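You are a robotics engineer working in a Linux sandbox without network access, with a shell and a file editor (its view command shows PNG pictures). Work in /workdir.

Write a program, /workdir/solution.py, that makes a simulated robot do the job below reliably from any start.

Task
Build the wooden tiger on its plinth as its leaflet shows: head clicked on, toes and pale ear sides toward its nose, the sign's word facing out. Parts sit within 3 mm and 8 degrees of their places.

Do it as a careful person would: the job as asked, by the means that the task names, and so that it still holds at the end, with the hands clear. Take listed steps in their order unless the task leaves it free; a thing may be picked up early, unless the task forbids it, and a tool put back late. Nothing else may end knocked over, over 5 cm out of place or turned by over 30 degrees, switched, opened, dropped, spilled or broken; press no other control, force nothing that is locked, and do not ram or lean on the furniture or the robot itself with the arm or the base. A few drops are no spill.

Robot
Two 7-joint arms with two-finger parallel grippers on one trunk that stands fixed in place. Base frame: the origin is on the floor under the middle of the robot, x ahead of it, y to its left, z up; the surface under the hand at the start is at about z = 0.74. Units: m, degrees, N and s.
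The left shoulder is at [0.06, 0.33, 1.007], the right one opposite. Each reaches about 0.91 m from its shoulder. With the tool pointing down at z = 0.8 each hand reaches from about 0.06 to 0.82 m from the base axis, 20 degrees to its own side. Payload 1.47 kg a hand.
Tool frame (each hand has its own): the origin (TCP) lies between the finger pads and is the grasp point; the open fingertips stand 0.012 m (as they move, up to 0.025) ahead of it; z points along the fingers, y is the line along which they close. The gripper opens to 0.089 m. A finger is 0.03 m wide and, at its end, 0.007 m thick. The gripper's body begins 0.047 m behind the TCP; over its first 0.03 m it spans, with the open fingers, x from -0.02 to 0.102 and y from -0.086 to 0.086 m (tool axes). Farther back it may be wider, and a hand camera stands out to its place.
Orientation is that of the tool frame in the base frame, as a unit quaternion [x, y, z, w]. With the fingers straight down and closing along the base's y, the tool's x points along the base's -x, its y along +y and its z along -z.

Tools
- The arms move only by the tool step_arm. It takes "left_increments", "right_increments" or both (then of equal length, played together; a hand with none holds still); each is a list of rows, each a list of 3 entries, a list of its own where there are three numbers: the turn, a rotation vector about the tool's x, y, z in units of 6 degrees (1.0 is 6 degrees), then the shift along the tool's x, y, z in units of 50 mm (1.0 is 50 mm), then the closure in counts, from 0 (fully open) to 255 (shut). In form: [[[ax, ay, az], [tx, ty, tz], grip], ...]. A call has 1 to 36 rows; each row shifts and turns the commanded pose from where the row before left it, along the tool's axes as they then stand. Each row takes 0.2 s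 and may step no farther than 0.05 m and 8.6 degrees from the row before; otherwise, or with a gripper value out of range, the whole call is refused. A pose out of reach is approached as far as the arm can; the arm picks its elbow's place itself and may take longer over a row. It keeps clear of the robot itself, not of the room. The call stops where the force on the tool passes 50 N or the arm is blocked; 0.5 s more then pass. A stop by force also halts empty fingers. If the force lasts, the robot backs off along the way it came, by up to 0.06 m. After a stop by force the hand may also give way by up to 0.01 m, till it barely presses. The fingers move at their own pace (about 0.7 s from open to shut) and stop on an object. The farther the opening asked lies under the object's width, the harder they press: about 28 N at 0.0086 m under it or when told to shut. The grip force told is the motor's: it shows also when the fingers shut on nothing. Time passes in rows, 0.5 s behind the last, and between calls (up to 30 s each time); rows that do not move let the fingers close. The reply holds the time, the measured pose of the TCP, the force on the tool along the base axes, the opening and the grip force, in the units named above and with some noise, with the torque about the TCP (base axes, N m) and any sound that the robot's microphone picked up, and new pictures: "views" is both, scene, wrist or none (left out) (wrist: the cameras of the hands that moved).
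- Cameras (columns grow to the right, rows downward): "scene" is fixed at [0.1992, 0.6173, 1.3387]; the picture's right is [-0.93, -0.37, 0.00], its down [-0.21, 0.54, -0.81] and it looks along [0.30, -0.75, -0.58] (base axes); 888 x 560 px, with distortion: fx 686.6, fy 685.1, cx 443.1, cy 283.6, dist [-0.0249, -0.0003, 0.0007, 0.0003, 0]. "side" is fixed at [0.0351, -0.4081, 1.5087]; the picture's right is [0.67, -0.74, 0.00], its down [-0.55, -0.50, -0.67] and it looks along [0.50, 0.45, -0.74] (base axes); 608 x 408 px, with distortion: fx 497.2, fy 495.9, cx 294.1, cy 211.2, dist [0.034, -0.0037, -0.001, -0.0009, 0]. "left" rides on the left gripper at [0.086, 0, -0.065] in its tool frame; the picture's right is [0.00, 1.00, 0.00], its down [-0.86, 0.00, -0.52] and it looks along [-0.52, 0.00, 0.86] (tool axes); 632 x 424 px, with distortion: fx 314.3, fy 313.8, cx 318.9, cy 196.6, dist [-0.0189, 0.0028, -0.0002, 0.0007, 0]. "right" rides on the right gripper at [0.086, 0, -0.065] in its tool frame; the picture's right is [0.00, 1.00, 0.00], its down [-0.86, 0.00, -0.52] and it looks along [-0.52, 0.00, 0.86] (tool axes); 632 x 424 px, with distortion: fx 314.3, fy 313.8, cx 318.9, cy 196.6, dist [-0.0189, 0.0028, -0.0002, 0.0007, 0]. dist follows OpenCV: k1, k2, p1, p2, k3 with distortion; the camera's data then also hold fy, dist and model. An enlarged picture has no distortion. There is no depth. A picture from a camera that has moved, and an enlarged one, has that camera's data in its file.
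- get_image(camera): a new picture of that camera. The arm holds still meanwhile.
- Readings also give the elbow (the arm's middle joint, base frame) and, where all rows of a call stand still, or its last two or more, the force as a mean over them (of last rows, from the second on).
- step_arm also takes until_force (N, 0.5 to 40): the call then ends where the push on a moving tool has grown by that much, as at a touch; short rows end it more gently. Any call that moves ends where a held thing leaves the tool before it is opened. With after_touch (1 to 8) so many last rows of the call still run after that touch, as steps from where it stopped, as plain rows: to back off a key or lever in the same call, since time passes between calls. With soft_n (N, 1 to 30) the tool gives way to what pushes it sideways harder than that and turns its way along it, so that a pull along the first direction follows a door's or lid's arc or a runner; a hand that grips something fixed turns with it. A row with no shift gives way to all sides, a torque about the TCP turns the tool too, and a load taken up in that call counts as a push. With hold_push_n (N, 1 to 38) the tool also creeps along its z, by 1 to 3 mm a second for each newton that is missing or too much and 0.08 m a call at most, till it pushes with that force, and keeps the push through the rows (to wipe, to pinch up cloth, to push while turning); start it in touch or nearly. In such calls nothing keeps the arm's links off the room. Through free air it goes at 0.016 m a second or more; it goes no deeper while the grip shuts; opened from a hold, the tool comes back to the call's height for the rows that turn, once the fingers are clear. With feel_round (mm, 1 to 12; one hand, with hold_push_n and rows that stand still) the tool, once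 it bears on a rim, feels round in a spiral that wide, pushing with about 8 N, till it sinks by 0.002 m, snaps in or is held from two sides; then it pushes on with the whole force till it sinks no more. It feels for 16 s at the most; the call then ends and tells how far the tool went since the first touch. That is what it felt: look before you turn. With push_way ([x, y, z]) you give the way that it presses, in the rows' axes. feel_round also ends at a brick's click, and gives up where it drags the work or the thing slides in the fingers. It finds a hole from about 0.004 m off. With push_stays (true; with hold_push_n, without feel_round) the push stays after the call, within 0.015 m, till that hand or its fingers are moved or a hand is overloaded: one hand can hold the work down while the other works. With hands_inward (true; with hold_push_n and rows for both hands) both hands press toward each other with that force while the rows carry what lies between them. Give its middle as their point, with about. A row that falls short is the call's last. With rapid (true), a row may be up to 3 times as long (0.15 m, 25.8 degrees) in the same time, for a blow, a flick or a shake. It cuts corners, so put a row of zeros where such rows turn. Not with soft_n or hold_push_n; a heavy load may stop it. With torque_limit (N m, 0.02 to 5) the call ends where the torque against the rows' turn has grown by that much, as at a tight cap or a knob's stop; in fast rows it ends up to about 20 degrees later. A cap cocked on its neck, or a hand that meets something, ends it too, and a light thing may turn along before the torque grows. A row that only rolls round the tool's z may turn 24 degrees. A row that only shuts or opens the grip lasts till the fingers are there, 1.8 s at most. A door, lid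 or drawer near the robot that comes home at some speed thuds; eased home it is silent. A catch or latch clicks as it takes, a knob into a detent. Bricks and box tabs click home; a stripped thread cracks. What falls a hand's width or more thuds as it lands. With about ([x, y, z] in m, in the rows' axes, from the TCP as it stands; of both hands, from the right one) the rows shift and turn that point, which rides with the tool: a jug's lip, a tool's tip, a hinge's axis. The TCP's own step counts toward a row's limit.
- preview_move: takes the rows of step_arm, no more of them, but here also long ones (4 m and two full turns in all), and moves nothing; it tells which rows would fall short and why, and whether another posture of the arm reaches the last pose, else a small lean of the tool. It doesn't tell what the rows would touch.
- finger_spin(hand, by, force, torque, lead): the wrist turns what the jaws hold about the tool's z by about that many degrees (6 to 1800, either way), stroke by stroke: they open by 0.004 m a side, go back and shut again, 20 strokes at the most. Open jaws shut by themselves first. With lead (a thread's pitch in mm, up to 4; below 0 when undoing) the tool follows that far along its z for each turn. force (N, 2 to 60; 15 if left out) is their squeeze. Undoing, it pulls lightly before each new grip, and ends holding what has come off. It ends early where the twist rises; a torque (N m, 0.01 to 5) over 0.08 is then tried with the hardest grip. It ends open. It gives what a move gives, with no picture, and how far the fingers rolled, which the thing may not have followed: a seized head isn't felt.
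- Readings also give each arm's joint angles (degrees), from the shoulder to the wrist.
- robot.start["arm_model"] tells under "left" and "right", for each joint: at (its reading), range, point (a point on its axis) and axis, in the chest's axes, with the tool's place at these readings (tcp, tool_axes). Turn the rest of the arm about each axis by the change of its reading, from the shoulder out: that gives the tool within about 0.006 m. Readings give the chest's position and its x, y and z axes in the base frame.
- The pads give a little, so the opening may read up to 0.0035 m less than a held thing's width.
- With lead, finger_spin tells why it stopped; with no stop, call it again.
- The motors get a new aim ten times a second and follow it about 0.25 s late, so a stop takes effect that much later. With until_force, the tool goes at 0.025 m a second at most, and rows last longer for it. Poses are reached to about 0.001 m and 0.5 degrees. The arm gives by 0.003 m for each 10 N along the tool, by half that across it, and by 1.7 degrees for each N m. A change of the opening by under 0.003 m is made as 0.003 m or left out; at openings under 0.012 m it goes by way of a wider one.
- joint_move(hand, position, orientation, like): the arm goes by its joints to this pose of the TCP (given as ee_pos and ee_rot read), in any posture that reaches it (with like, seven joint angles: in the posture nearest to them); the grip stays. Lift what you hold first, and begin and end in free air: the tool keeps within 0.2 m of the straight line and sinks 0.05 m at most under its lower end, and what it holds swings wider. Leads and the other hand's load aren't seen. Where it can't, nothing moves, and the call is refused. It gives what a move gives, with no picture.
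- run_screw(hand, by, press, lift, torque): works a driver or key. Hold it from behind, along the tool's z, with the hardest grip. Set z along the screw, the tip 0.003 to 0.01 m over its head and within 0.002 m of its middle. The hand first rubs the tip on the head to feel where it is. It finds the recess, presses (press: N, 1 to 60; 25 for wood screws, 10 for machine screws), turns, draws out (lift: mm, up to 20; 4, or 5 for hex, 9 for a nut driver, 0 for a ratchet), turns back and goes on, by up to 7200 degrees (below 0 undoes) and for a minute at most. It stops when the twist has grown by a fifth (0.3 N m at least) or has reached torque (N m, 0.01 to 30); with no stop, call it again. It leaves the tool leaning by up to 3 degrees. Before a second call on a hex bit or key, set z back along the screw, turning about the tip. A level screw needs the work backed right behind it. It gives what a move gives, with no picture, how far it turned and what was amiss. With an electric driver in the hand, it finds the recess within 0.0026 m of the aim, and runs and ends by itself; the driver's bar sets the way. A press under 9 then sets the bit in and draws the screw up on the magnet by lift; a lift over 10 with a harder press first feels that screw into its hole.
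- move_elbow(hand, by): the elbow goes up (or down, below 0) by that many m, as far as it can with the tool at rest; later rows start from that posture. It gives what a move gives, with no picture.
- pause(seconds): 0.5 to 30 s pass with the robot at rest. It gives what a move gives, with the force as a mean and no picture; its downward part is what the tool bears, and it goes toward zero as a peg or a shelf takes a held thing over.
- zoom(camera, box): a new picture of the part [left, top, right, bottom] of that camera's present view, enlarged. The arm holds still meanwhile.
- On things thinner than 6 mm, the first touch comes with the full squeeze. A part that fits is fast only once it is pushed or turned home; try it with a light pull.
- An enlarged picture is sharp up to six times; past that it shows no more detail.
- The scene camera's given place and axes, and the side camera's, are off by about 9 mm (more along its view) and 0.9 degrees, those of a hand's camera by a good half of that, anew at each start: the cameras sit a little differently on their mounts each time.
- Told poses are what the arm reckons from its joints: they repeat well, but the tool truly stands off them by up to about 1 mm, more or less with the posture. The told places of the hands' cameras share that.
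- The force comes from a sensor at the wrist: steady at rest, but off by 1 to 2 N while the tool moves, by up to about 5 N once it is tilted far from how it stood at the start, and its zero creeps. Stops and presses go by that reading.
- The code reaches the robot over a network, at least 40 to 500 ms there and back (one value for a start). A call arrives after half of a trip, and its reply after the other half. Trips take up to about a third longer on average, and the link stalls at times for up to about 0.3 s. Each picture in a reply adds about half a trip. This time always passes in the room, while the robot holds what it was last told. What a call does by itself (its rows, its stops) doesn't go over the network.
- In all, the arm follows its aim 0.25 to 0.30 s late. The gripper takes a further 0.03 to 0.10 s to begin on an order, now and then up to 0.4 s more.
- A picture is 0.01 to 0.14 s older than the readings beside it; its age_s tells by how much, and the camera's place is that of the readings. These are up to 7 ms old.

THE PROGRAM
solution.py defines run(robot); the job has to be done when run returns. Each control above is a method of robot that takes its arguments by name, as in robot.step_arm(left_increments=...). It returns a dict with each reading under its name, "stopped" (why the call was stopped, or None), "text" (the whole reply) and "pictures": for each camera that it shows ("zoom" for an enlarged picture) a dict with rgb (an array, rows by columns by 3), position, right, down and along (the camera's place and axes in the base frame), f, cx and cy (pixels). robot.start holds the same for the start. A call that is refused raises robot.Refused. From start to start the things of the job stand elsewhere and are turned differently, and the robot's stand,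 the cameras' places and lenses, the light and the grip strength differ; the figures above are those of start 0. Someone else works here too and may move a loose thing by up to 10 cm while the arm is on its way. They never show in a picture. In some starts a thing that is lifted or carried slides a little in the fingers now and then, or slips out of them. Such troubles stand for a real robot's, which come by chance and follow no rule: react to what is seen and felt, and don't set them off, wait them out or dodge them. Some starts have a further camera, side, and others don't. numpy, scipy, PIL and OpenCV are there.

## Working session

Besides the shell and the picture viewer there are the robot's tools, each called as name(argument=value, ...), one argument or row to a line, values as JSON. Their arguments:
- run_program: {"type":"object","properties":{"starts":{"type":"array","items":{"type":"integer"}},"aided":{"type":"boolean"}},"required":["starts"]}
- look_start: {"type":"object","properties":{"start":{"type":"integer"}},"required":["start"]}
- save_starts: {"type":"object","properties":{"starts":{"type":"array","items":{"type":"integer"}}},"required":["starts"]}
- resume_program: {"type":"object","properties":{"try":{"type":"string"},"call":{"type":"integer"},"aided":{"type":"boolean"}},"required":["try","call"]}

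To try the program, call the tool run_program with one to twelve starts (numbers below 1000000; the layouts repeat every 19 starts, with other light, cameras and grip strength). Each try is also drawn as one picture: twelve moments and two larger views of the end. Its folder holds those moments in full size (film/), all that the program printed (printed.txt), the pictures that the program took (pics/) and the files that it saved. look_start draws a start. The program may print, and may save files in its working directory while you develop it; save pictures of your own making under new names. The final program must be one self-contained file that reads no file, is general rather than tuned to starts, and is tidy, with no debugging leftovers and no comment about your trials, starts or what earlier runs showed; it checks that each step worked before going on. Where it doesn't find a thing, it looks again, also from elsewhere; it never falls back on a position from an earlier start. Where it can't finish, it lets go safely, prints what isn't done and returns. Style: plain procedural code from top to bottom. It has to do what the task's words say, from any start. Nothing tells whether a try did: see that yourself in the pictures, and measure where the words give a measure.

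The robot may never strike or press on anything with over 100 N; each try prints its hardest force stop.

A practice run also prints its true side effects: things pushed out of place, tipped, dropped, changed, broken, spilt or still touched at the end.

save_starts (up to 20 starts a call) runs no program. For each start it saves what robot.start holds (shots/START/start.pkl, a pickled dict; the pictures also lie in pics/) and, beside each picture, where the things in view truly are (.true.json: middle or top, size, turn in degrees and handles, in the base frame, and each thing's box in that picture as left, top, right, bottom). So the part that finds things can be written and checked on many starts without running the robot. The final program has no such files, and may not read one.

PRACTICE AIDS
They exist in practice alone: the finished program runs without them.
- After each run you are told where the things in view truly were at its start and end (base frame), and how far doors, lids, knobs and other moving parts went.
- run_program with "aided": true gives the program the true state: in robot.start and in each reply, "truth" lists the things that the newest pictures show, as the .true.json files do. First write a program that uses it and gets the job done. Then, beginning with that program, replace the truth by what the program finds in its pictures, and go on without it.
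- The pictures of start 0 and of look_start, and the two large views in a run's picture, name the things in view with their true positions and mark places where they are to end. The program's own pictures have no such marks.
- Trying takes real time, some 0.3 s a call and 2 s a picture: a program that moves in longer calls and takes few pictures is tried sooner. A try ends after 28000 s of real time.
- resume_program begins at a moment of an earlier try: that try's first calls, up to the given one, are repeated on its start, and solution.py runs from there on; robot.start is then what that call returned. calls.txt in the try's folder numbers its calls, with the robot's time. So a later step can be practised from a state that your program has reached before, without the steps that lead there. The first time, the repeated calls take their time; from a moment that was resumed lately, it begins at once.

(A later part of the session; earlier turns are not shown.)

```bash
cd /workdir && cat dev/p4_arm.py dev/p5_look.py
```

```text
# ---------------------------------------------------------------- the arms

def call(name, **arguments):
    reply = getattr(state["robot"], name)(**arguments)
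    state["readings"].update(reply)
    return reply


def reading(hand, name):
    return np.array(state["readings"][f"{hand}_{name}"], float)


def other(hand):
    return HANDS[1 - HANDS.index(hand)]


def outward(hand):
    return 1 if hand == "left" else -1


def told_tool(hand):
    return pose(reading(hand, "ee_pos"), Rotation.from_quat(reading(hand, "ee_rot")).as_matrix())


def tool(hand):
    """The tool's pose, in step with the place last told for its camera."""
    return told_tool(hand) @ state["offset"][hand]


def chain(hand, angles):
    """The joints' axes and points, and the tool's pose, at these joint angles."""
    model, T = state["arm"][hand], state["chest"]
    axes, points = [], []
    for axis, point, angle in zip(model["axis"], model["point"], angles - model["at"]):
        axes.append(T[:3, :3] @ axis)
        points.append(T[:3, :3] @ point + T[:3, 3])
        R = about(axis, angle)
        T = T @ pose(point - R @ point, R)
    return np.array(axes), np.array(points), T @ pose(model["tcp"], model["tool_axes"].T)


def solve_arm(hand, goal, angles, swivel, margins):
    """Joint angles near the given ones that reach a pose and keep margins to the joints' ends, or None."""
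    low, high = state["arm"][hand]["range"].T + margins * [[1], [-1]]
    for count in range(40):
        axes, points, T = chain(hand, angles)
        error = np.r_[goal[:3, 3] - T[:3, 3], 0.3 * turn_vector(goal[:3, :3] @ T[:3, :3].T)]
        if np.linalg.norm(error) < 0.0005 and count > 8:
            return angles if low[6] < angles[6] < high[6] else None
        slopes = np.r_[np.cross(axes, T[:3, 3] - points).T, 0.3 * axes.T]
        back = slopes.T @ np.linalg.inv(slopes @ slopes.T + 2e-4 * np.eye(6))
        ease = np.clip(angles, low + 8, high - 8) - angles
        ease[2] = 0.5 * (swivel - angles[2])
        step = np.degrees(back @ error) + (count < 14) * (np.eye(7) - back @ slopes) @ ease
        angles = angles + step * min(1, 25 / max(np.abs(step).max(), 1e-9))
        angles = np.r_[np.clip(angles, low, high)[:6], wrap(angles[6])]
    return None


def posture(hand, goal, near=None):
    """Elbow-up joint angles for a tool pose, or None. With near, they continue from those angles."""
    margins = np.array([(12, 12, 12, 30, 12, 12, 12), (12, 12, 12, 8, 12, 12, 12)])
    if near is not None:
        angles = solve_arm(hand, goal, near, near[2], np.maximum(margins - 9, 3))
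        return angles if angles is not None and np.abs(angles - near).max() < 70 else None
    wrist = apply(goal, (0, 0, -0.2)) - apply(state["chest"], state["arm"][hand]["point"][0])
    if np.linalg.norm(wrist) > 0.76:
        return None
    side, azimuth = -outward(hand), heading(wrist)
    upright = turn(np.cross(goal[:3, 2], -Z)) @ goal[:3, :3]
    seed = np.array([side * azimuth, 0, 0, 115, 0, 65, wrap(side * (azimuth - heading(upright[:, 0])))])
    for swivel in (0, 35, -35):
        angles = solve_arm(hand, goal, seed, swivel, margins)
        if angles is not None:
            return angles
    return None


def arm_balls(hand, angles):
    """Centres of the balls that cover the wrist, the forearm and the elbow."""
    _, points, T = chain(hand, angles)
    knuckle, wrist, elbow = apply(T, (0, 0, -0.235)), points[4], points[3]
    return np.r_[np.linspace(knuckle, wrist, 3), np.linspace(wrist, elbow, 8)[1:]]


def clearance(solids, T, points, within=0.04):
    """Least distance from a shape at pose T to the table and to some points, up to within."""
    own = corners(solids)
    least = min(within, apply(T, own)[:, 2].min() - state["table"])
    local = apply(inverse(T), points)
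    local = local[((local > own.min(0) - within) & (local < own.max(0) + within)).all(1)]
    for body in solids:
        low, high = body["points"].min(0) - within, body["points"].max(0) + within
        near = local[((local > low) & (local < high)).all(1)]
        if len(near):
            least = min(least, distance_to([body], near).min())
    return least


def arm_clearance(hand, angles, points):
    balls = arm_balls(hand, angles)
    least = balls[:, 2].min() - state["table"]
    points = points[points[:, 2] > balls[:, 2].min() - 0.11]
    if len(points):
        least = min(least, cKDTree(balls).query(points)[0].min())
    return least - 0.065


def hand_shape(hand):
    """The hand as it is now, with what it holds, in the tool frame."""
    solids, load = PALM + finger_shape(state["opening"][hand]), state["load"][hand]
    if load:
        solids = solids + [solid(apply(load["held"], box(*bounds(load["part"]["kind"]).T)) * 1000, None)]
    return solids


def arm_points(hand, angles):
    """Points that cover one arm and its hand, for the other arm to keep clear of."""
    shell = 0.06 * np.array([unit(v) for v in grid(*[(-1, -0.4, 0.4, 1)] * 3)])
    own = apply(chain(hand, angles)[2], skin(hand_shape(hand), 0.008))
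    return np.r_[own, (arm_balls(hand, angles)[:, None] + shell).reshape(-1, 3)]


def obstacles(without=None):
    """Points on all that stands on the table, but for one part."""
    parts = [apply(part["pose"], SKINS[part["kind"]]) for part in state["parts"]
             if part is not without and part["pose"] is not None]
    return np.concatenate([state["clutter"]] + parts)


def thinned(points, step=0.008):
    return points[np.unique((points / step).round().astype(int), axis=0, return_index=True)[1]]


def swing_clearance(hand, first, last, points):
    """Least clearance along a move by the joints."""
    solids, least = hand_shape(hand), np.inf
    for angles in np.linspace(first, last, int(np.abs(last - first).max() / 3) + 3):
        least = min(least, clearance(solids, chain(hand, angles)[2], points), arm_clearance(hand, angles, points))
    return least


def check_loads(mover, reply):
    """Notice that a hand has lost what it held."""
    for hand, load in state["load"].items():
        told = hand == mover and "left the tool" in (reply["stopped"] or "")
        if load and (told or reading(hand, "finger_gap") < load["width"] / 2):
            state["load"][hand], state["opening"][hand] = None, 0.0
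            raise Mishap(f"the {load['part']['kind']} slipped out of the fingers")


def move(hand, name, /, touch=False, **arguments):
    """Make a move that may only be stopped if it is meant to touch something."""
    try:
        reply = call(name, **arguments)
    except state["robot"].Refused as why:
        raise Mishap(f"a move was refused: {why}") from why
    check_loads(hand, reply)
    if reply["stopped"] and not touch:
        raise Mishap(f"the {hand} arm was stopped: {reply['stopped']}")
    return reply


def slide(hand, goal, step=0.04, **options):
    """Move the tool straight to a pose, in rows of at most step."""
    start = tool(hand)
    shift, spin = goal[:3, 3] - start[:3, 3], turn_vector(start[:3, :3].T @ goal[:3, :3])
    count = int(np.clip(np.ceil(max(np.linalg.norm(shift) / step, np.degrees(np.linalg.norm(spin)) / 7)), 1, 36))
    rows = [[(np.degrees(spin) / count / 6).tolist(),
             (shift @ start[:3, :3] @ turn(spin * k / count) / count / 0.05).tolist(),
             state["counts"][hand]] for k in range(count)]
    return move(hand, "step_arm", **{f"{hand}_increments": rows}, **options)


def still_rows(hand, count=1):
    return {f"{hand}_increments": [[[0, 0, 0], [0, 0, 0], state["counts"][hand]]] * count}


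def set_fingers(hand, opening):
    """Drive the fingers to an opening, and tell the gap that they reach."""
    state["counts"][hand] = int(np.interp(opening, (0, 0.022, 0.044, 0.0669, OPEN), (255, 192, 128, 64, 0)))
    call("step_arm", **still_rows(hand))
    state["opening"][hand] = float(np.clip(reading(hand, "finger_gap"), 0, OPEN))
    return state["opening"][hand]


def find_way(hand, goal):
    """The lowest clear way to a pose: (clearance, where to rise to, where to swing to, its joint angles)."""
    now, start, end = reading(hand, "joint angles"), tool(hand), posture(hand, goal)
    if end is None:
        raise Mishap(f"the {hand} arm cannot reach where it has to go")
    points = np.r_[thinned(obstacles()), arm_points(other(hand), reading(other(hand), "joint angles"))]
    best = (-np.inf,)
    for height in min(start[2, 3], goal[2, 3]) + np.arange(0, 0.4, 0.03):
        up, over = raised(start, height), raised(goal, height)
        first = posture(hand, up, now) if height > start[2, 3] else now
        last = posture(hand, over, end)
        if first is not None and last is not None:
            room = swing_clearance(hand, first, last, points)
            if room > best[0] + 0.002:
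                best = (room, up, over, last)
            if room > 0.02:
                break
    return best


def swing(hand, goal, angles):
    """Go to a pose by the joints, in as many pieces as it takes to keep each near a straight line."""
    path = np.linspace(reading(hand, "joint angles"), angles, 25)
    poses = [chain(hand, values)[2] for values in path[:-1]] + [goal @ inverse(state["offset"][hand])]
    places = np.array([T[:3, 3] for T in poses])
    first = 0
    while first < len(path) - 1:
        last = len(path) - 1
        while True:
            piece = places[first:last + 1]
            astray = np.linalg.norm(piece - np.linspace(piece[0], piece[-1], len(piece)), axis=1).max()
            if astray < 0.12 and piece[:, 2].min() > piece[[0, -1], 2].min() - 0.03:
                break
            last = (first + last + 1) // 2
        move(hand, "joint_move", hand=hand, position=places[last].tolist(), like=path[last].tolist(),
             orientation=Rotation.from_matrix(poses[last][:3, :3]).as_quat().tolist())
        first = last


def travel(hand, goal):
    """Bring the tool to a pose, rising over what stands in the way."""
    if apart(tool(hand), goal)[0] < 0.002 and apart(tool(hand), goal)[1] < 2:
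        return
    room, *way = find_way(hand, goal)
    while room < 0.012 and tool(hand)[2, 3] < 1.05:
        before = tool(hand)[2, 3]
        slide(hand, shifted(tool(hand), 0.08 * Z))
        room, *way = find_way(hand, goal)
        if tool(hand)[2, 3] < before + 0.04:
            break
    if room < 0.004:
        raise Mishap(f"the {hand} arm has no clear way")
    up, over, angles = way
    if up[2, 3] > tool(hand)[2, 3] + 0.001:
        slide(hand, up)
    swing(hand, over, angles)
    if over[2, 3] > goal[2, 3] + 0.001:
        slide(hand, goal, 0.02)


def park(hand):
    travel(hand, pose((0.25, 0.5 * outward(hand), 1.15), downward(45 * outward(hand))))


# ---------------------------------------------------------------- looking

GOOD_FIT = 0.6


def make_view(hand, picture):
    """A picture without distortion, with the pose of the tool that took it."""
    rgb, f, (cx, cy) = picture["rgb"], picture["f"], (picture["cx"], picture["cy"])
    if "dist" in picture:
        lens, square = (np.array([[f, 0, cx], [0, fy, cy], [0, 0, 1]]) for fy in (picture["fy"], f))
        maps = cv2.initUndistortRectifyMap(lens, np.array(picture["dist"]), None, square, rgb.shape[1::-1], cv2.CV_32FC1)
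        rgb = cv2.remap(rgb, *maps, cv2.INTER_LINEAR, borderMode=cv2.BORDER_REPLICATE)
    axes = Rotation.from_matrix(np.transpose([picture["right"], picture["down"], picture["along"]])).as_matrix()
    return {"hand": hand, "tool": pose(picture["position"], axes) @ inverse(CAMERA), "opening": state["opening"][hand],
            "f": f, "centre": np.array([cx, cy]), "size": np.array(rgb.shape[1::-1]),
            "smooth": cv2.GaussianBlur(rgb.astype(np.float32), (0, 0), 0.8)}


def planned_view(hand, T):
    """The whole view that a hand's camera would have with the tool at T."""
    return dict(state["lens"][hand], tool=T, opening=state["opening"][hand])


def snap(hand, points=None):
    """A new picture from a hand's camera, enlarged round some points if they are given."""
    if points is None:
        picture = call("get_image", camera=hand)["pictures"][hand]
    else:
        whole = planned_view(hand, tool(hand))
        pixels = np.clip(project(whole, points)[0], 0, whole["size"])
        low, high = pixels.min(0), pixels.max(0)
        size = np.clip((high - low) * 1.15 + 24, (105, 70), whole["size"])
        corner = np.clip((low + high - size) / 2, 0, whole["size"] - size)
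        picture = call("zoom", camera=hand, box=np.r_[corner, corner + size].astype(int).tolist())["pictures"]["zoom"]
    view = make_view(hand, picture)
    state["offset"][hand] = inverse(told_tool(hand)) @ view["tool"]
    return view


def fingers_in(view):
    return [(body, view["tool"]) for body in finger_shape(view["opening"])]


def hand_in(view):
    """The (solid, pose) pairs of the fingers in a picture, and of what they hold."""
    load = state["load"][view["hand"]]
    held = [(body, view["tool"] @ load["held"]) for body in SHAPES[load["part"]["kind"]]] if load else []
    return fingers_in(view) + held


def covering(view, placed, grow=0):
    """Mask of the pixels that (solid, pose) pairs cover."""
    mask = np.zeros(view["size"][::-1], np.uint8)
    for body, T in placed:
        pixels, depth = project(view, apply(T, body["points"]))
        if (depth > 0.005).any():
            outline = np.clip(pixels[depth > 0.005], -9999, 9999).round().astype(np.int32)
            cv2.fillConvexPoly(mask, cv2.convexHull(outline), 1)
    return cv2.dilate(mask, np.ones((2 * grow + 1, 2 * grow + 1), np.uint8)) > 0


def outline_of(kind, T):
    return apply(T, corners(SHAPES[kind]))


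def shape_of(kind):
    """A part's solids. The plinth is seen as one piece with the legs that stand in it."""
    legs = [STEPS[part["step"]] for part in state["parts"] if kind == "plinth" and part["step"] in LEGS]
    return SHAPES[kind] + [solid(body["points"] * 1000 + place, body["colour"], body["mark"])
                           for leg, _, place, _ in legs for body in SHAPES[leg]]


def neighbours(kind, T, without=None):
    """The (solid, pose) pairs of the known parts that are near enough to hide a part or to show behind it."""
    near, own = [], cKDTree(apply(T, SKINS[kind][::20]))
    for part in state["parts"]:
        place = part["pose"]
        if kind == "plinth" and part["step"] is not None:
            place = None if part["step"] in LEGS else T @ part["seat"]
        if place is not None and part is not without:
            if own.query(apply(place, SKINS[part["kind"]][::20]))[0].min() < (0.2 if kind == "plinth" else 0.08):
                near += [(body, place) for body in SHAPES[part["kind"]]]
    return near


def shown(view, kind, T, others=()):
    """The share of a part that lies in a picture, clear of the hand and of other (solid, pose) pairs."""
    pixels, depth = project(view, apply(T, SKINS[kind][::len(SKINS[kind]) // 100]))
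    seen = in_picture(view, pixels, 3) & (depth > 0.02)
    seen[seen] = first_hits(view, pixels[seen], hand_in(view) + list(others))[1] > depth[seen] - 0.001
    return seen.mean()


def view_merit(hand, G, kind, T, others):
    """How well a part would show, from near and from aslant, with the tool at G."""
    view = planned_view(hand, G)
    sight = camera_of(view)[:3, 3] - middle_of(kind, T)
    face = {"ear": 0, "sign": 1}.get(kind)
    if np.linalg.norm(sight) > 0.4 or not 18 < lean(unit(sight)) < 58:
        return 0.0
    if face is not None and abs(unit(sight) @ T[:3, face]) < 0.35:
        return 0.0
    line = middle_of(kind, T) + np.linspace(0.2, 1, 20)[:, None] * sight
    blocked = len(state["clutter"]) and cKDTree(line).query(state["clutter"])[0].min() < 0.012
    return shown(view, kind, T, others) * (0.5 if blocked else 1)


def look_at(kind, T, without=None):
    """An enlarged picture of a part's place, for which a hand moves if it has to. None if it can't be seen."""
    others, points = neighbours(kind, T, without), thinned(obstacles())
    spots = [(view_merit(hand, tool(hand), kind, T, others) + 0.05, hand, tool(hand)) for hand in HANDS]
    stances = ((0, 0.29), (0, 0.37), (-15, 0.35))
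    for hand, yaw, (pitch, distance) in itertools.product(HANDS, range(0, 360, 30), stances):
        axes = downward(yaw + 13 * state["mishaps"], pitch)
        G = pose(middle_of(kind, T) - apply(pose(axes=axes) @ CAMERA, about(X, 6) @ Z * distance), axes)
        way, angle = apart(tool(hand), G)
        spots.append((view_merit(hand, G, kind, T, others) - 0.1 * way - 0.0002 * angle, hand, G))
    for merit, hand, G in sorted(spots, key=lambda spot: -spot[0]):
        if merit < 0.1:
            break
        if apart(tool(hand), G)[0] > 0.002:
            angles = posture(hand, G) if G[1, 3] * outward(hand) > -0.2 else None
            if angles is None or swing_clearance(hand, angles, angles, points) < 0.025:
                continue
            park(other(hand))
            travel(hand, G)
        return snap(hand, outline_of(kind, T))
    return None


def refit(kind, T, views, reach, without=None, sink=0.001, tilt=1.5, others=()):
    """Fit a resting part to pictures, from a pose near the right one. Gives the pose and the last picture's support."""
    solids, others = shape_of(kind), neighbours(kind, T, without) + list(others)
    sightings = [(view, np.eye(4), hand_in(view) + others) for view in views]
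    tilt = tilt if abs(T[2, 2]) > 0.95 else 3 * tilt
    T = fit(solids, sightings, T, prior((2 * reach, 2 * reach, sink), (tilt, tilt, 25)), reach)
    return T, *support(views[-1], solids, T, sightings[-1][2])


def first_good(fits):
    """The first (pose, support, ...) fit that is well borne out, or else the best one."""
    best = next(fits)
    while best[1] < 0.78 and (found := next(fits, None)):
        best = max(best, found, key=lambda candidate: candidate[1] - 0.04 * (candidate is found))
    return best


def measure(part, views, reach, **options):
    """A part's pose from pictures of its place. Raises a mishap if it is not there."""
    shifts = np.r_[[0 * Z], ring(1.5 * reach, 0)[::4]]
    T, share, _ = first_good(refit(part["kind"], shifted(part["pose"], shift), views, reach, part, **options)
                             for shift in shifts)
    if share < GOOD_FIT:
        raise Mishap(f"the {part['kind']} is not where it was")
    return T


def calibrate(views, parts, reach):
    """Adjust the cameras' mounts, the table's height and the parts' places till all pictures agree.

    The open fingers show in each picture and fix where the cameras sit on the hands.
    Each picture's own pose may give by as much as the arm's reckoning is off.
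    """
    sigma = np.r_[[0.005, 0.005, 0.01, 0.015, 0.015, 0.015] * 2, 0.002,
                  ([0.0007] * 3 + [0.0026] * 3) * len(views), [0.02, 0.02, 0.2] * len(parts)]
    blocks = np.cumsum([12, 1, 6 * len(views)])
    moved, pads = np.zeros(len(sigma)), pad_shape(OPEN)
    pairs = [(i, k) for i, view in enumerate(views) for k, part in enumerate(parts)
             if shown(view, part["kind"], part["pose"]) > 0.6]
    for window in reaches(reach):
        rows = []
        for i, k in pairs + [(i, None) for i in range(len(views))]:
            view, camera = views[i], camera_of(views[i])
            if k is None:
                places, ways, offset, weight = edge_offsets(view, pads, view["tool"], fingers_in(view)[2:], window / 2)
            else:
                kind, T = parts[k]["kind"], parts[k]["pose"]
                hidden = hand_in(view) + neighbours(kind, T, parts[k])
                places, ways, offset, weight = edge_offsets(view, SHAPES[kind], T, hidden, window, 400)
            slope = np.zeros((len(places), len(sigma)))
            mounts, table, own, placing = np.split(slope, blocks, 1)
            way, first = ways @ camera[:3, :3], 6 * HANDS.index(view["hand"])
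            mounts[:, first:first + 6] = -np.c_[way, np.cross(apply(inverse(camera), places), way)]
            if k is not None:
                table[:, 0] = ways[:, 2]
                own[:, 6 * i:6 * i + 6] = -np.c_[ways, np.cross(places - view["tool"][:3, 3], ways)]
                placing[:, 3 * k:3 * k + 3] = np.c_[ways[:, :2], np.cross(places - T[:3, 3], ways)[:, 2]]
            rows.append((slope, offset, weight * (0.5 if k is None else 0.1)))
        step = solve(*map(np.concatenate, zip(*rows)), max(window / 2, 0.0005), np.diag(sigma ** -2), -moved)
        moved += step
        mounts, table, own, placing = np.split(step, blocks)
        state["table"] += table[0]
        for hand, twist in zip(HANDS, mounts.reshape(2, 6)):
            state["camera"][hand] = state["camera"][hand] @ pose(twist[:3], turn(twist[3:]))
        for view, twist in zip(views, own.reshape(-1, 6)):
            view["tool"] = nudged(view["tool"], twist, view["tool"][:3, 3])
        for part, (x, y, yaw) in zip(parts, placing.reshape(-1, 3)):
            part["pose"] = nudged(part["pose"], np.array([x, y, table[0], 0, 0, yaw]), part["pose"][:3, 3])
```

```bash
cd /workdir && cat dev/p6_find.py dev/p7_plan.py
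```

```text
# ---------------------------------------------------------------- finding the parts

MAIN_COLOUR = {"plinth": "green", "stand": "wood", "sign": "wood", "ruff": "white", "ear": "black"}
# Where the stand holds things upright.
STAND_PLACES = [("sign", (0, -0.028, 0.004)), ("ear", (-0.055, 0.0253, 0.006)), ("ear", (-0.005, 0.0253, 0.006)),
                ("tail", (0.045, 0.0253, 0.004))]
SEARCH_ORDER = (("plinth",), ("stand",), ("body",), ("head",), ("front leg", "hind leg"), ("tail",), ("ruff",),
                ("ear",), ("sign",))
# Where the left hand looks over the table from: position, yaw and pitch. The right one mirrors it.
SURVEY = (((0.36, 0.10, 1.07), -165, 12), ((0.54, 0.12, 1.09), -15, 10),
          ((0.53, 0.34, 1.09), 50, 10), ((0.35, 0.34, 1.07), 130, 10))
CELL = 0.004
AREA = np.array([(0.10, -0.50), (0.86, 0.60)])


def ground(view, pixels):
    """Where the rays through pixels meet the table's plane."""
    origin, directions = camera_of(view)[:3, 3], rays(view, pixels)
    return origin + directions * ((state["table"] - origin[2]) / np.minimum(directions[:, 2:], -1e-6))


def colour_masks(view):
    """The pixels of each colour, judged against the table's, and those that the fingers leave free."""
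    if "masks" not in view:
        free = ~covering(view, hand_in(view), 4)
        pixels = grid(*[range(0, size, 6) for size in view["size"]]).astype(int)
        colours = view["smooth"][pixels[:, 1], pixels[:, 0]] + 4
        weights = free[pixels[:, 1], pixels[:, 0]] * (colours.max(1) < 1.4 * colours.min(1))
        weights = weights * np.exp(-((ground(view, pixels)[:, :2] - (0.45, 0)) ** 2 / (0.02, 0.12)).sum(1)) + 1e-9
        plain = np.array([np.quantile(channel, 0.5, weights=weights, method="inverted_cdf") for channel in colours.T])
        red, green, blue = np.moveaxis(np.log((view["smooth"] + 4) / plain), 2, 0)
        warmth, light = red - green, (red + green + blue) / 3
        masks = {"orange": warmth > 0.3, "green": warmth < -0.14, "wood": (warmth > 0.09) & (warmth < 0.3) & (light > -0.5),
                 "white": (np.abs(warmth) < 0.09) & (light > 0.25), "black": light < -0.6}
        masks["orange"] = ndimage.binary_closing(masks["orange"], iterations=3)
        bare = (np.abs(warmth) < 0.07) & (np.abs(green - blue) < 0.14) & (light > -0.55) & (light < 0.22)
        view["masks"] = dict(masks, free=free, coloured=ndimage.binary_dilation(np.maximum(red, green) - blue > 0.22, iterations=5),
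                             bare=ndimage.binary_erosion(bare | ~free, iterations=4, border_value=1))
    return view["masks"]


def pixels_of(view, points):
    """Rows and columns of points in a picture, and which of them it shows."""
    pixels, depth = project(view, points)
    seen = in_picture(view, pixels) & (depth > 0.02)
    columns, rows = np.where(seen[:, None], pixels, 0).round().astype(int).T
    return rows, columns, seen & colour_masks(view)["free"][rows, columns]


def colour_volumes(views):
    """For each colour and each cell over the table, how well all pictures agree on that colour."""
    axes = [np.arange(low, high, CELL) for low, high in AREA.T] + [state["table"] + np.arange(CELL / 2, 0.076, CELL)]
    points = grid(*axes)
    colours = ("orange", "green", "wood", "white", "black")
    votes, count = np.zeros((len(colours), len(points)), np.uint8), np.zeros(len(points), np.uint8)
    for view in views:
        rows, columns, seen = pixels_of(view, points)
        count += seen
        for vote, colour in zip(votes, colours):
            vote += seen & colour_masks(view)[colour][rows, columns]
    return {colour: ((vote / np.maximum(count, 2).astype(np.float32)) ** 2).reshape([len(axis) for axis in axes])
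            for vote, colour in zip(votes, colours)}


def cells_of(points):
    return np.floor((points - np.r_[AREA[0] - CELL / 2, state["table"]]) / CELL).astype(int)


@functools.cache
def rest_poses(kind, usual):
    """The ways in which a part can lie firmly on a table: the one that it comes in, or all of them."""
    core = lattice(SHAPES[kind], 0.003)
    middle = core[distance_to(SHAPES[kind], core) < 0].mean(0)
    points, rests = corners(SHAPES[kind]) - middle, []
    tipped = ring(np.sin(0.15), [0, 0, -np.cos(0.15)])
    for *down, offset in sorted(ConvexHull(points).equations.tolist(), key=lambda plane: -plane[3]):
        if all(T[2, :3] @ down > -0.9 for T in rests):
            R = Rotation.align_vectors([-Z], [down])[0].as_matrix()
            if (points @ R.T @ tipped.T).max(0).min() > -offset:
                rests.append(pose(-offset * Z - R @ middle, R))
    if usual:
        return [T for T in rests if (abs(T[2, 1]) > 0.9 if kind == "tail" else T[2, 2] > 0.99)]
    return [T for T in rests if kind not in ("plinth", "stand", "ruff") or T[2, 2] > 0.99]


@functools.cache
def probes(kind):
    """Points in a part's main colour, points close round it, and points that fill it."""
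    solids = [body for body in SHAPES[kind] if not body["mark"]]
    points, rng = lattice(solids, 0.003, 0.012), np.random.default_rng(0)
    inside = distance_to([body for body in solids if body["colour"] == MAIN_COLOUR.get(kind, "orange")], points) < -0.0005
    distance = distance_to(solids, points)
    return rng.choice(points[inside], 100), rng.choice(points[np.abs(distance - 0.008) < 0.003], 160), points[distance < 0.005]


def matches(kind, volume, rest):
    """(score, pose) pairs at which a part fills its colour's cells, with few of them close round it."""
    inside, around, _ = probes(kind)
    layer = cells_of(apply(rest, inside).mean(0) + state["table"] * Z)[2]
    spots, found = np.argwhere(volume[:, :, layer] > 0.3), []
    for yaw in range(0, 360, 10):
        T = pose(np.r_[AREA[0], state["table"]], about(Z, yaw)) @ rest
        cells = cells_of(apply(T, np.r_[inside, around]))
        weights = np.repeat([1 / len(inside), -1 / len(around)], [len(inside), len(around)]) * (cells[:, 2] >= 0)
        x, y = (np.clip(spots[:, k, None] + cells[:, k], 0, volume.shape[k] - 1) for k in (0, 1))
        scores = volume[x, y, np.clip(cells[:, 2], 0, volume.shape[2] - 1)] @ weights
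        while len(scores) and scores.max() > 0.25:
            best = spots[scores.argmax()]
            found.append((scores.max(), shifted(T, np.r_[best * CELL, 0])))
            scores = scores * (np.linalg.norm(spots - best, axis=1) * CELL > 0.03)
    return found


def likely_places(kinds, volumes, usual):
    """Places where one of these parts may be, the best first, each a list of (score, kind, pose)."""
    found = []
    for kind in kinds:
        volume = volumes[MAIN_COLOUR.get(kind, "orange")].copy()
        for part in state["parts"]:
            if part["pose"] is not None:
                cells = cells_of(apply(part["pose"], probes(part["kind"])[2]))
                volume[tuple(np.clip(cells, 0, np.array(volume.shape) - 1).T)] = 0
        found += [(score, kind, T) for rest in rest_poses(kind, usual) for score, T in matches(kind, volume, rest)]
    places = []
    for score, kind, T in sorted(found, key=lambda item: -item[0]):
        near = [place for place in places if np.linalg.norm(middle_of(kind, T) - middle_of(*place[0][1:])) < 0.03]
        if not near:
            places.append([(score, kind, T)])
        elif score > 0.6 * near[0][0][0] and all(kind != known or apart(T, U)[1] > 15 for _, known, U in near[0]):
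            near[0].append((score, kind, T))
    return places


def map_clutter(views):
    """Points on what stands about besides the known parts: coloured things, and leaflets that lean away."""
    axes = [np.arange(0.1, 1.0, 0.01), np.arange(-0.65, 0.65, 0.01), state["table"] + np.arange(0, 0.28, 0.01)]
    points, shape = grid(*axes), [len(axis) for axis in axes]
    known = [(body, part["pose"]) for part in state["parts"] if part["pose"] is not None for body in SHAPES[part["kind"]]]
    clear, coloured, count = np.zeros((3, *shape), int)
    for view in views:
        rows, columns, seen = (values.reshape(shape) for values in pixels_of(view, points))
        masks, explained = colour_masks(view), covering(view, known, 9)
        clear += seen & (masks["bare"] | explained)[rows, columns]
        coloured += seen & (masks["coloured"] & ~explained)[rows, columns]
        count += seen
    patches = ndimage.label(ndimage.binary_opening((clear >= np.maximum(0.7 * count, 2))[:, :, 0], iterations=2))[0]
    table = patches == np.bincount(patches[patches > 0], minlength=1).argmax()
    state["bare"] = points.reshape(*shape, 3)[:, :, 0][ndimage.binary_erosion(ndimage.binary_fill_holes(table), iterations=6)]
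    hidden = np.maximum.accumulate(table, 0) & (clear[:, :, 0] == 0)
    leaflets = ndimage.binary_dilation(ndimage.binary_opening(hidden, np.ones((8, 14))), iterations=4, mask=hidden)
    leaflets = ndimage.binary_closing(leaflets, np.ones((1, 15)))
    taken = (coloured >= np.maximum(0.8 * count, 2)) & (clear == 0) & ~ndimage.binary_dilation(leaflets, iterations=2)[:, :, None]
    taken = ndimage.binary_propagation(taken & (np.arange(shape[2]) == 0), np.ones((3, 3, 3)), taken)
    for k in range(shape[2]):
        taken[k // 2:, :, k] |= leaflets[:shape[0] - k // 2]
    state["clutter"] = points[(taken & ~ndimage.binary_erosion(taken)).ravel()]


def survey(variant):
    """Whole pictures of the table from both hands. Each variant looks from other places."""
    views = []
    for hand in HANDS:
        park(other(hand))
        if not state["load"][hand]:
            set_fingers(hand, OPEN)
        side = outward(hand)
        for (x, y, z), yaw, pitch in SURVEY:
            place = (x, y * side * (1 + 0.12 * variant) + 0.04, z + 0.02 * variant)
            G = pose(place, downward((yaw + 30 * variant) * side, pitch))
            if posture(hand, G) is not None:
                travel(hand, G)
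                views.append(snap(hand))
    return views


def part_called(kind):
    return next(part for part in state["parts"] if part["kind"] == kind)


def missing(kinds=tuple(SHAPES)):
    held = [load["part"] for load in state["load"].values() if load]
    return [part for part in state["parts"] if part["kind"] in kinds and part["pose"] is None
            and part["step"] is None and not any(part is load for load in held)]


def set_pose(part, T):
    """Note where a part is. What is built on the plinth moves with it."""
    if part["kind"] == "plinth":
        for built in state["parts"]:
            if built["step"] is not None:
                built["pose"] = None if T is None else T @ built["seat"]
    elif part["step"] is not None and T is not None:
        part["seat"] = inverse(part_called("plinth")["pose"]) @ T
    part["pose"] = T


def overlap(kind, T, part):
    """Whether a part at this pose would fill much the same space as a known one."""
    points = apply(inverse(part["pose"]) @ T, SKINS[kind][::10])
    return (distance_to(SHAPES[part["kind"]], points) < 0.001).mean() > (0.55 if part["kind"] == "stand" else 0.25)


def best_fit(guesses, view):
    """The kind, pose and support of the (kind, pose) guess that a picture bears out best."""
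    for reach, kept in ((0.005, 6), (0.003, 2), (0.0015, 1)):
        fits = [(kind, *refit(kind, T, [view], reach)) for kind, T in guesses]
        fits.sort(key=lambda found: (0.45 - found[2]) * found[3])
        guesses = [found[:2] for found in fits[:kept]]
    return fits[0][:3]


def identify(guesses):
    """Look closely at one place, and note the part that one of the (kind, pose) guesses finds there."""
    known = [part for part in state["parts"] if part["pose"] is not None]
    guesses = [(kind, T) for kind, T in guesses if missing([kind]) and not any(overlap(kind, T, part) for part in known)]
    view = look_at(*guesses[0]) if guesses else None
    if view is not None:
        kind, T, share = best_fit(guesses[:80], view)
        if share > GOOD_FIT:
            set_pose(missing([kind])[0], T)


def find_parts(views, usual):
    """Find the missing parts in a survey's pictures: in the pose that they come in, or in any."""
    volumes = colour_volumes(views)
    for kinds in SEARCH_ORDER:
        stand = part_called("stand")["pose"]
        for kind, place in STAND_PLACES:
            if kind in kinds and stand is not None:
                identify([(kind, stand @ pose(place, about(Z, yaw))) for yaw in range(0, 360, 90 if kind == "tail" else 180)])
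        if missing(kinds):
            for place in likely_places(kinds, volumes, usual)[:len(missing(kinds)) + 2]:
                identify([(kind, T) for _, kind, T in place])


def set_up_cameras(views):
    """Learn from the plinth how the cameras sit on the hands. Tells whether it was in sight."""
    places = likely_places(["plinth"], colour_volumes(views), True)
    if not places:
        return False
    merits = []
    for _, _, T in places[0]:
        good = sorted(views, key=lambda view: -shown(view, "plinth", T) / project(view, T[:3, 3])[1])[:3]
        merits.append(np.mean([refit("plinth", T, [view], 0.015, sink=0.005)[1] for view in good]))
    if max(merits) < GOOD_FIT:
        return False
    plinth = part_called("plinth")
    plinth["pose"] = places[0][np.argmax(merits)][2]
    calibrate(views, [plinth], 0.02)
    return True


# ---------------------------------------------------------------- choosing grasps

# Where the pads may pinch a part: the middle (mm), the lines along which they may close,
# the width there (mm) and a cost for being second choice.
ROUND = [about(Z, angle) @ X for angle in range(0, 180, 15)]
PINCHES = {
    "front leg": [((6, 0, 52), ROUND, 21.6, 0), ((6, 0, 22), ROUND, 19.4, 2), ((0, 0, 8), [Y], 24, 1.5)],
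    "hind leg": [((6, 0, 49), ROUND, 28, 0), ((0, 0, 8), [Y], 24, 1.5), ((0, 0, 8), [X], 36, 1.5)],
    "body": [((x, 0, z), [Y], 56, abs(x) / 25 + (z < 30)) for x in (-24, -12, 0, 12, 24) for z in (15, 35)]
            + [((x, y, 26), [Z], 52, abs(x) / 25) for x in (0, 24, 40) for y in (-10, 10)],
    "ruff": [((0, 0, 7.4), ROUND, 48.8, 0)] + [(14 * about(Z, angle) @ X + (0, 0, 7.4), [Z], 14.8, 1) for angle in range(0, 360, 30)],
    "head": [((0, 0, z), [Y], 56, cost) for z, cost in ((29, 0), (36, 0.5), (12, 1))]
            + [((6, y, 23), [Z], 46, 0.5) for y in (-12, 12)] + [((0, y, 33), [X], 50, 1.5) for y in (-12, 0, 12)],
    "ear": [((0, 0, 27), [X], 7.8, 0), ((0, 0, 22.6), [Y], 22.6, 1), ((0, 0, 5), [Y], 10, 1), ((0, 0, 17), [Z], 33.9, 1.5)],
    "tail": [((0, 0, 15), [X], 15.9, 0), ((2.2, 0, 34.5), [about(Y, 13) @ X], 15.6, 1), ((17, 0, 69), [Y], 12, 0),
             ((20, 0, 81), [X], 12, 1.5), ((0, 0, 15), [Y], 15.9, 1)],
    "sign": [((0, 0, 27), [X], 70, 0), ((0, 0, 17), [X], 70, 1)] + [((x, 0, 24), [Y], 6, 0.5) for x in (-20, 0, 20)]
            + [((x, 0, 17), [Z], 34, 0.5) for x in (-20, 0, 20)],
}
STAND_OFF = 0.075  # how far from a grasp the hand stops to look


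@functools.cache
def grasps(kind):
    """The ways to pinch a part, each with the tool's pose in the part's frame, the width, the opening and a cost."""
    found, downs = [], np.array([-T[2, :3] for T in rest_poses(kind, False)])
    depths = (13, 8, 4.5, 1.6) if kind in ("ear", "sign") else (13, 8, 4.5)
    for pinch, (centre, lines, width, cost) in enumerate(PINCHES[kind]):
        for line, flip, angle in itertools.product(lines, (1, -1), range(0, 360, 15)):
            along = about(line, angle) @ unit(np.cross(line, X if line[2] > 0.9 else Z))
            axes = np.c_[np.cross(flip * line, along), flip * line, along]
            down = downs[(downs @ along).argmax()]
            if down @ along > 0.97:
                axes = turn(np.cross(along, down)) @ axes
            for depth, side, spread in itertools.product(depths, (0, -8, 8), (14, 7)):
                origin = np.array(centre) / 1000 + axes @ (side / 1000, 0, depth / 1000 - fingertip(width / 1000))
                found.append({"tool": pose(origin, axes), "pinch": pinch, "width": width / 1000,
                              "opening": min((width + spread) / 1000, OPEN),
                              "cost": cost + (13 - depth) / 22 + (depth < 2) + abs(side) / 16 + (14 - spread) / 7})
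    return found


def fits(kind, grasp):
    """Whether the hand closes on a part only where it is meant to."""
    if "fits" not in grasp:
        points = apply(inverse(grasp["tool"]), SKINS[kind])
        grasp["fits"] = (distance_to(finger_shape(grasp["width"]), points).min() > -0.0006
                         and distance_to(PALM, points).min() > 0.006)
    return grasp["fits"]


def slant(grasp, T):
    return lean(-T[:3, :3] @ grasp["tool"][:3, 2])


def crowding(kind, grasp, T, way, points):
    """Cost of how near the hand comes to things at a grasp and on its way out; infinite if it is too near."""
    if not fits(kind, grasp):
        return np.inf
    G, own = T @ grasp["tool"], apply(T, SKINS[kind])
    fingers, palm = clearance(finger_shape(grasp["width"]), G, points, 0.01), 0.03
    if fingers < 0.0012:
        return np.inf
    points = np.r_[points, own]
    for back in (0, 0.012, 0.035, STAND_OFF):
        fingers = min(fingers, clearance(finger_shape(grasp["opening"]), shifted(G, way * back), points, 0.01))
        palm = min(palm, clearance(PALM, shifted(G, way * back), points, 0.03))
        if fingers < 0.0012 or palm < 0.004:
            return np.inf
    return 3 * max(0, 1 - fingers / 0.005) ** 2 + 4 * (1 - palm / 0.03) ** 2


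def strain(hand, G, way, points):
    """Cost of the arm's posture at a tool pose and backed off from it; infinite if it is out of reach."""
    angles = posture(hand, G)
    if angles is None or posture(hand, shifted(G, way * (STAND_OFF + 0.03)), angles) is None:
        return np.inf
    room = arm_clearance(hand, angles, points)
    cramped = max(0, angles[3] - 155) / 20 + max(0, 70 - angles[3]) / 30 + max(0, abs(angles[6]) - 150) / 20
    return np.inf if room < 0.005 else max(0, 1 - room / 0.04) + cramped + abs(angles[2]) / 60


def cheapest(options, further, count=1):
    """The best of some (cost, option) pairs once a further cost, which is slow to work out, is added."""
    best = []
    for cost, option in sorted(options, key=lambda pair: pair[0]):
        if len(best) == count and cost >= best[-1][0]:
            break
        cost += further(option)
        if cost < np.inf:
            best = sorted(best + [(cost, option)], key=lambda pair: pair[0])[:count]
    return best


def station(kind, T, without):
    """A function that gives the cost of a hand's grasp on a part that rests at T."""
    points, T = obstacles(without), shifted(T, max(0, state["table"] - outline_of(kind, T)[:, 2].min()) * Z)
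    near = points[np.linalg.norm(points - middle_of(kind, T), axis=1) < 0.3]
    far, known = thinned(points, 0.02), {}

    def cost(hand, grasp):
        if id(grasp) not in known:
            known[id(grasp)] = crowding(kind, grasp, T, Z, near)
        return known[id(grasp)] + (known[id(grasp)] < np.inf and strain(hand, T @ grasp["tool"], Z, far))
    return cost


def upright_grasps(kind, T, hands):
    """(cost, (hand, grasp)) pairs for the grasps that come from above on a part at T."""
    return [(grasp["cost"] + (angle / 25) ** 1.5 + 0.1 * (T[1, 3] * outward(hand) < 0), (hand, grasp))
            for grasp in grasps(kind) if (angle := slant(grasp, T)) < 48 for hand in hands]


def varied_grasps(kind, T, hand, cost):
    """The few best (cost, (hand, grasp)) pairs for each place at which a part at T can be pinched."""
    options = upright_grasps(kind, T, [hand])
    groups = [[pair for pair in options if pair[1][1]["pinch"] == pinch] for pinch in range(len(PINCHES[kind]))]
    count = max(8, 70 // len(groups))
    return [pair for group in groups for pair in cheapest(group, lambda option: cost(*option), count)]


def passing_cost(kind, given, taken):
    """Cost of two hands holding a part at once, of the one coming and of the other going."""
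    aloft, cost = pose(Z), 0.0
    for moving, staying in ((taken, given), (given, taken)):
        if "skin" not in staying:
            staying["skin"] = apply(aloft @ staying["tool"], skin(finger_shape(staying["width"]) + PALM, 0.004))
        cost += crowding(kind, moving, aloft, -moving["tool"][:3, 2], staying["skin"])
        if cost == np.inf:
            break
    return cost


def meeting(kind, giver, given, taken):
    """The best (cost, pose) at which a part can pass from one hand to the other, or None."""
    first, second = given["tool"][:3], taken["tool"][:3]
    across = unit(first[:, 2] - second[:, 2])
    along = first[:, 2] + second[:, 2] - 0.1 * (first[:, 0] + second[:, 0])
    along = unit(along - across * (along @ across) + 1e-6 * np.cross(across, first[:, 1] + first[:, 0]))
    level = np.c_[-Z, -outward(giver) * Y, np.cross(Z, outward(giver) * Y)] @ np.c_[along, across, np.cross(along, across)].T
    points, options = thinned(obstacles(), 0.012), []
    for x, y, z, yaw, tilt in grid((0.36, 0.46), (-0.12, 0, 0.12), (0.1, 0.17, 0.27), (-25, 0, 25), (-70, -35, 0, 30)):
        R = about(Z, yaw) @ about(Y, tilt) @ level
        T = pose((x, y, state["table"] + z) - R @ bounds(kind).mean(0), R)
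        options.append((abs(y) * 2 + z * 3 + abs(yaw) / 80 + abs(tilt) / 100, T))

    def further(T):
        cost, balls = 0.0, []
        for hand, grasp in ((giver, given), (other(giver), taken)):
            G = T @ grasp["tool"]
            solids = PALM + finger_shape(grasp["opening"])
            if min(clearance(solids, shifted(G, -back * G[:3, 2]), points) for back in (0, STAND_OFF)) < 0.035:
                return np.inf
            cost += strain(hand, G, -G[:3, 2], points)
            if cost == np.inf:
                return cost
            balls.append(arm_balls(hand, posture(hand, G)))
        return cost if cKDTree(balls[0]).query(balls[1])[0].min() > 0.16 else np.inf
    return next(iter(cheapest(options, further)), None)


def plan_passing(kind, givers, goal):
    """The best way to bring a part to its goal by way of the other hand, from (cost, (hand, grasp)) pairs.

    Gives the cost, the giving hand, its grasp, the other hand's grasp and the pose where they meet, or None.
    """
    at_goal, options = station(kind, goal, None), []
    for hand in {hand for _, (hand, _) in givers}:
        takers = varied_grasps(kind, goal, other(hand), at_goal)
        options += [(cost + more, (hand, given, taken)) for cost, (giver, given) in givers for more, (_, taken) in takers
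                    if giver == hand and given["tool"][:3, 2] @ taken["tool"][:3, 2] < 0.4]
    plans = []
    for cost, (hand, given, taken) in cheapest(options, lambda option: passing_cost(kind, *option[1:]), 4):
        place = meeting(kind, hand, given, taken)
        if place:
            plans.append((cost + place[0], hand, given, taken, place[1]))
    return min(plans, key=lambda plan: plan[0], default=None)


def plan_transfer(part, goal):
    """The cost, the hand and the grasp with which a part is best taken up for its goal, or None.

    It goes there directly, or by way of the other hand, or is first moved to where there is more room.
    """
    kind, T = part["kind"], part["pose"]
    at_rest, at_goal = station(kind, T, part), station(kind, goal, part)
    direct = [(cost + (slant(grasp, goal) / 25) ** 1.5, (hand, grasp)) for cost, (hand, grasp) in upright_grasps(kind, T, HANDS)
              if slant(grasp, T) < 40 and slant(grasp, goal) < 48]

    def further(option):
        cost = at_goal(*option)
        return cost + (cost < np.inf and at_rest(*option))
    plans = [(cost, *option) for cost, option in cheapest(direct, further)]
    if not plans or plans[0][0] > 9:
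        givers = [pair for hand in HANDS for pair in varied_grasps(kind, T, hand, at_rest)]
        plans += [(cost + 14, *option) for cost, option in givers]
        passing = plan_passing(kind, givers, goal)
        if passing:
            plans.append((passing[0] + 4, *passing[1:3]))
    return min(plans, key=lambda plan: plan[0], default=None)


def plan_setting_down(hand, grasp, kind):
    """A pose on a free piece of the table at which a held part can be left, or None."""
    points, reach = obstacles(), np.linalg.norm(np.diff(bounds(kind), axis=0)) / 2
    spots = state["bare"][::3]
    room = cKDTree(points[:, :2]).query(spots[:, :2])[0] - reach
    costs = 60 * np.maximum(0, 0.06 - room) + 3 * np.linalg.norm(spots[:, :2] - (0.45, 0.15 * outward(hand)), axis=1)
    as_held = pose(axes=Rotation.align_vectors([-Z], [grasp["tool"][:3, 2]])[0].as_matrix())
    as_held = shifted(as_held, -apply(as_held, corners(SHAPES[kind]))[:, 2].min() * Z)
    options = [(costs[k] + (slant(grasp, rest) / 25) ** 1.5 + 4 * (rest is as_held), pose(spots[k], about(Z, yaw)) @ rest)
               for rest in rest_poses(kind, False) + [as_held] if slant(grasp, rest) < 50
               for k in np.argsort(costs)[:60] if room[k] > 0.01 for yaw in range(0, 360, 45)]
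    solids, points = PALM + finger_shape(grasp["opening"]), thinned(points)

    def further(T):
        room = min(clearance(solids, shifted(T @ grasp["tool"], lift * Z), points) for lift in (0.012, STAND_OFF))
        return np.inf if room < 0.008 else strain(hand, T @ grasp["tool"], Z, points)
    return next((T for _, T in cheapest(options, further)), None)
```

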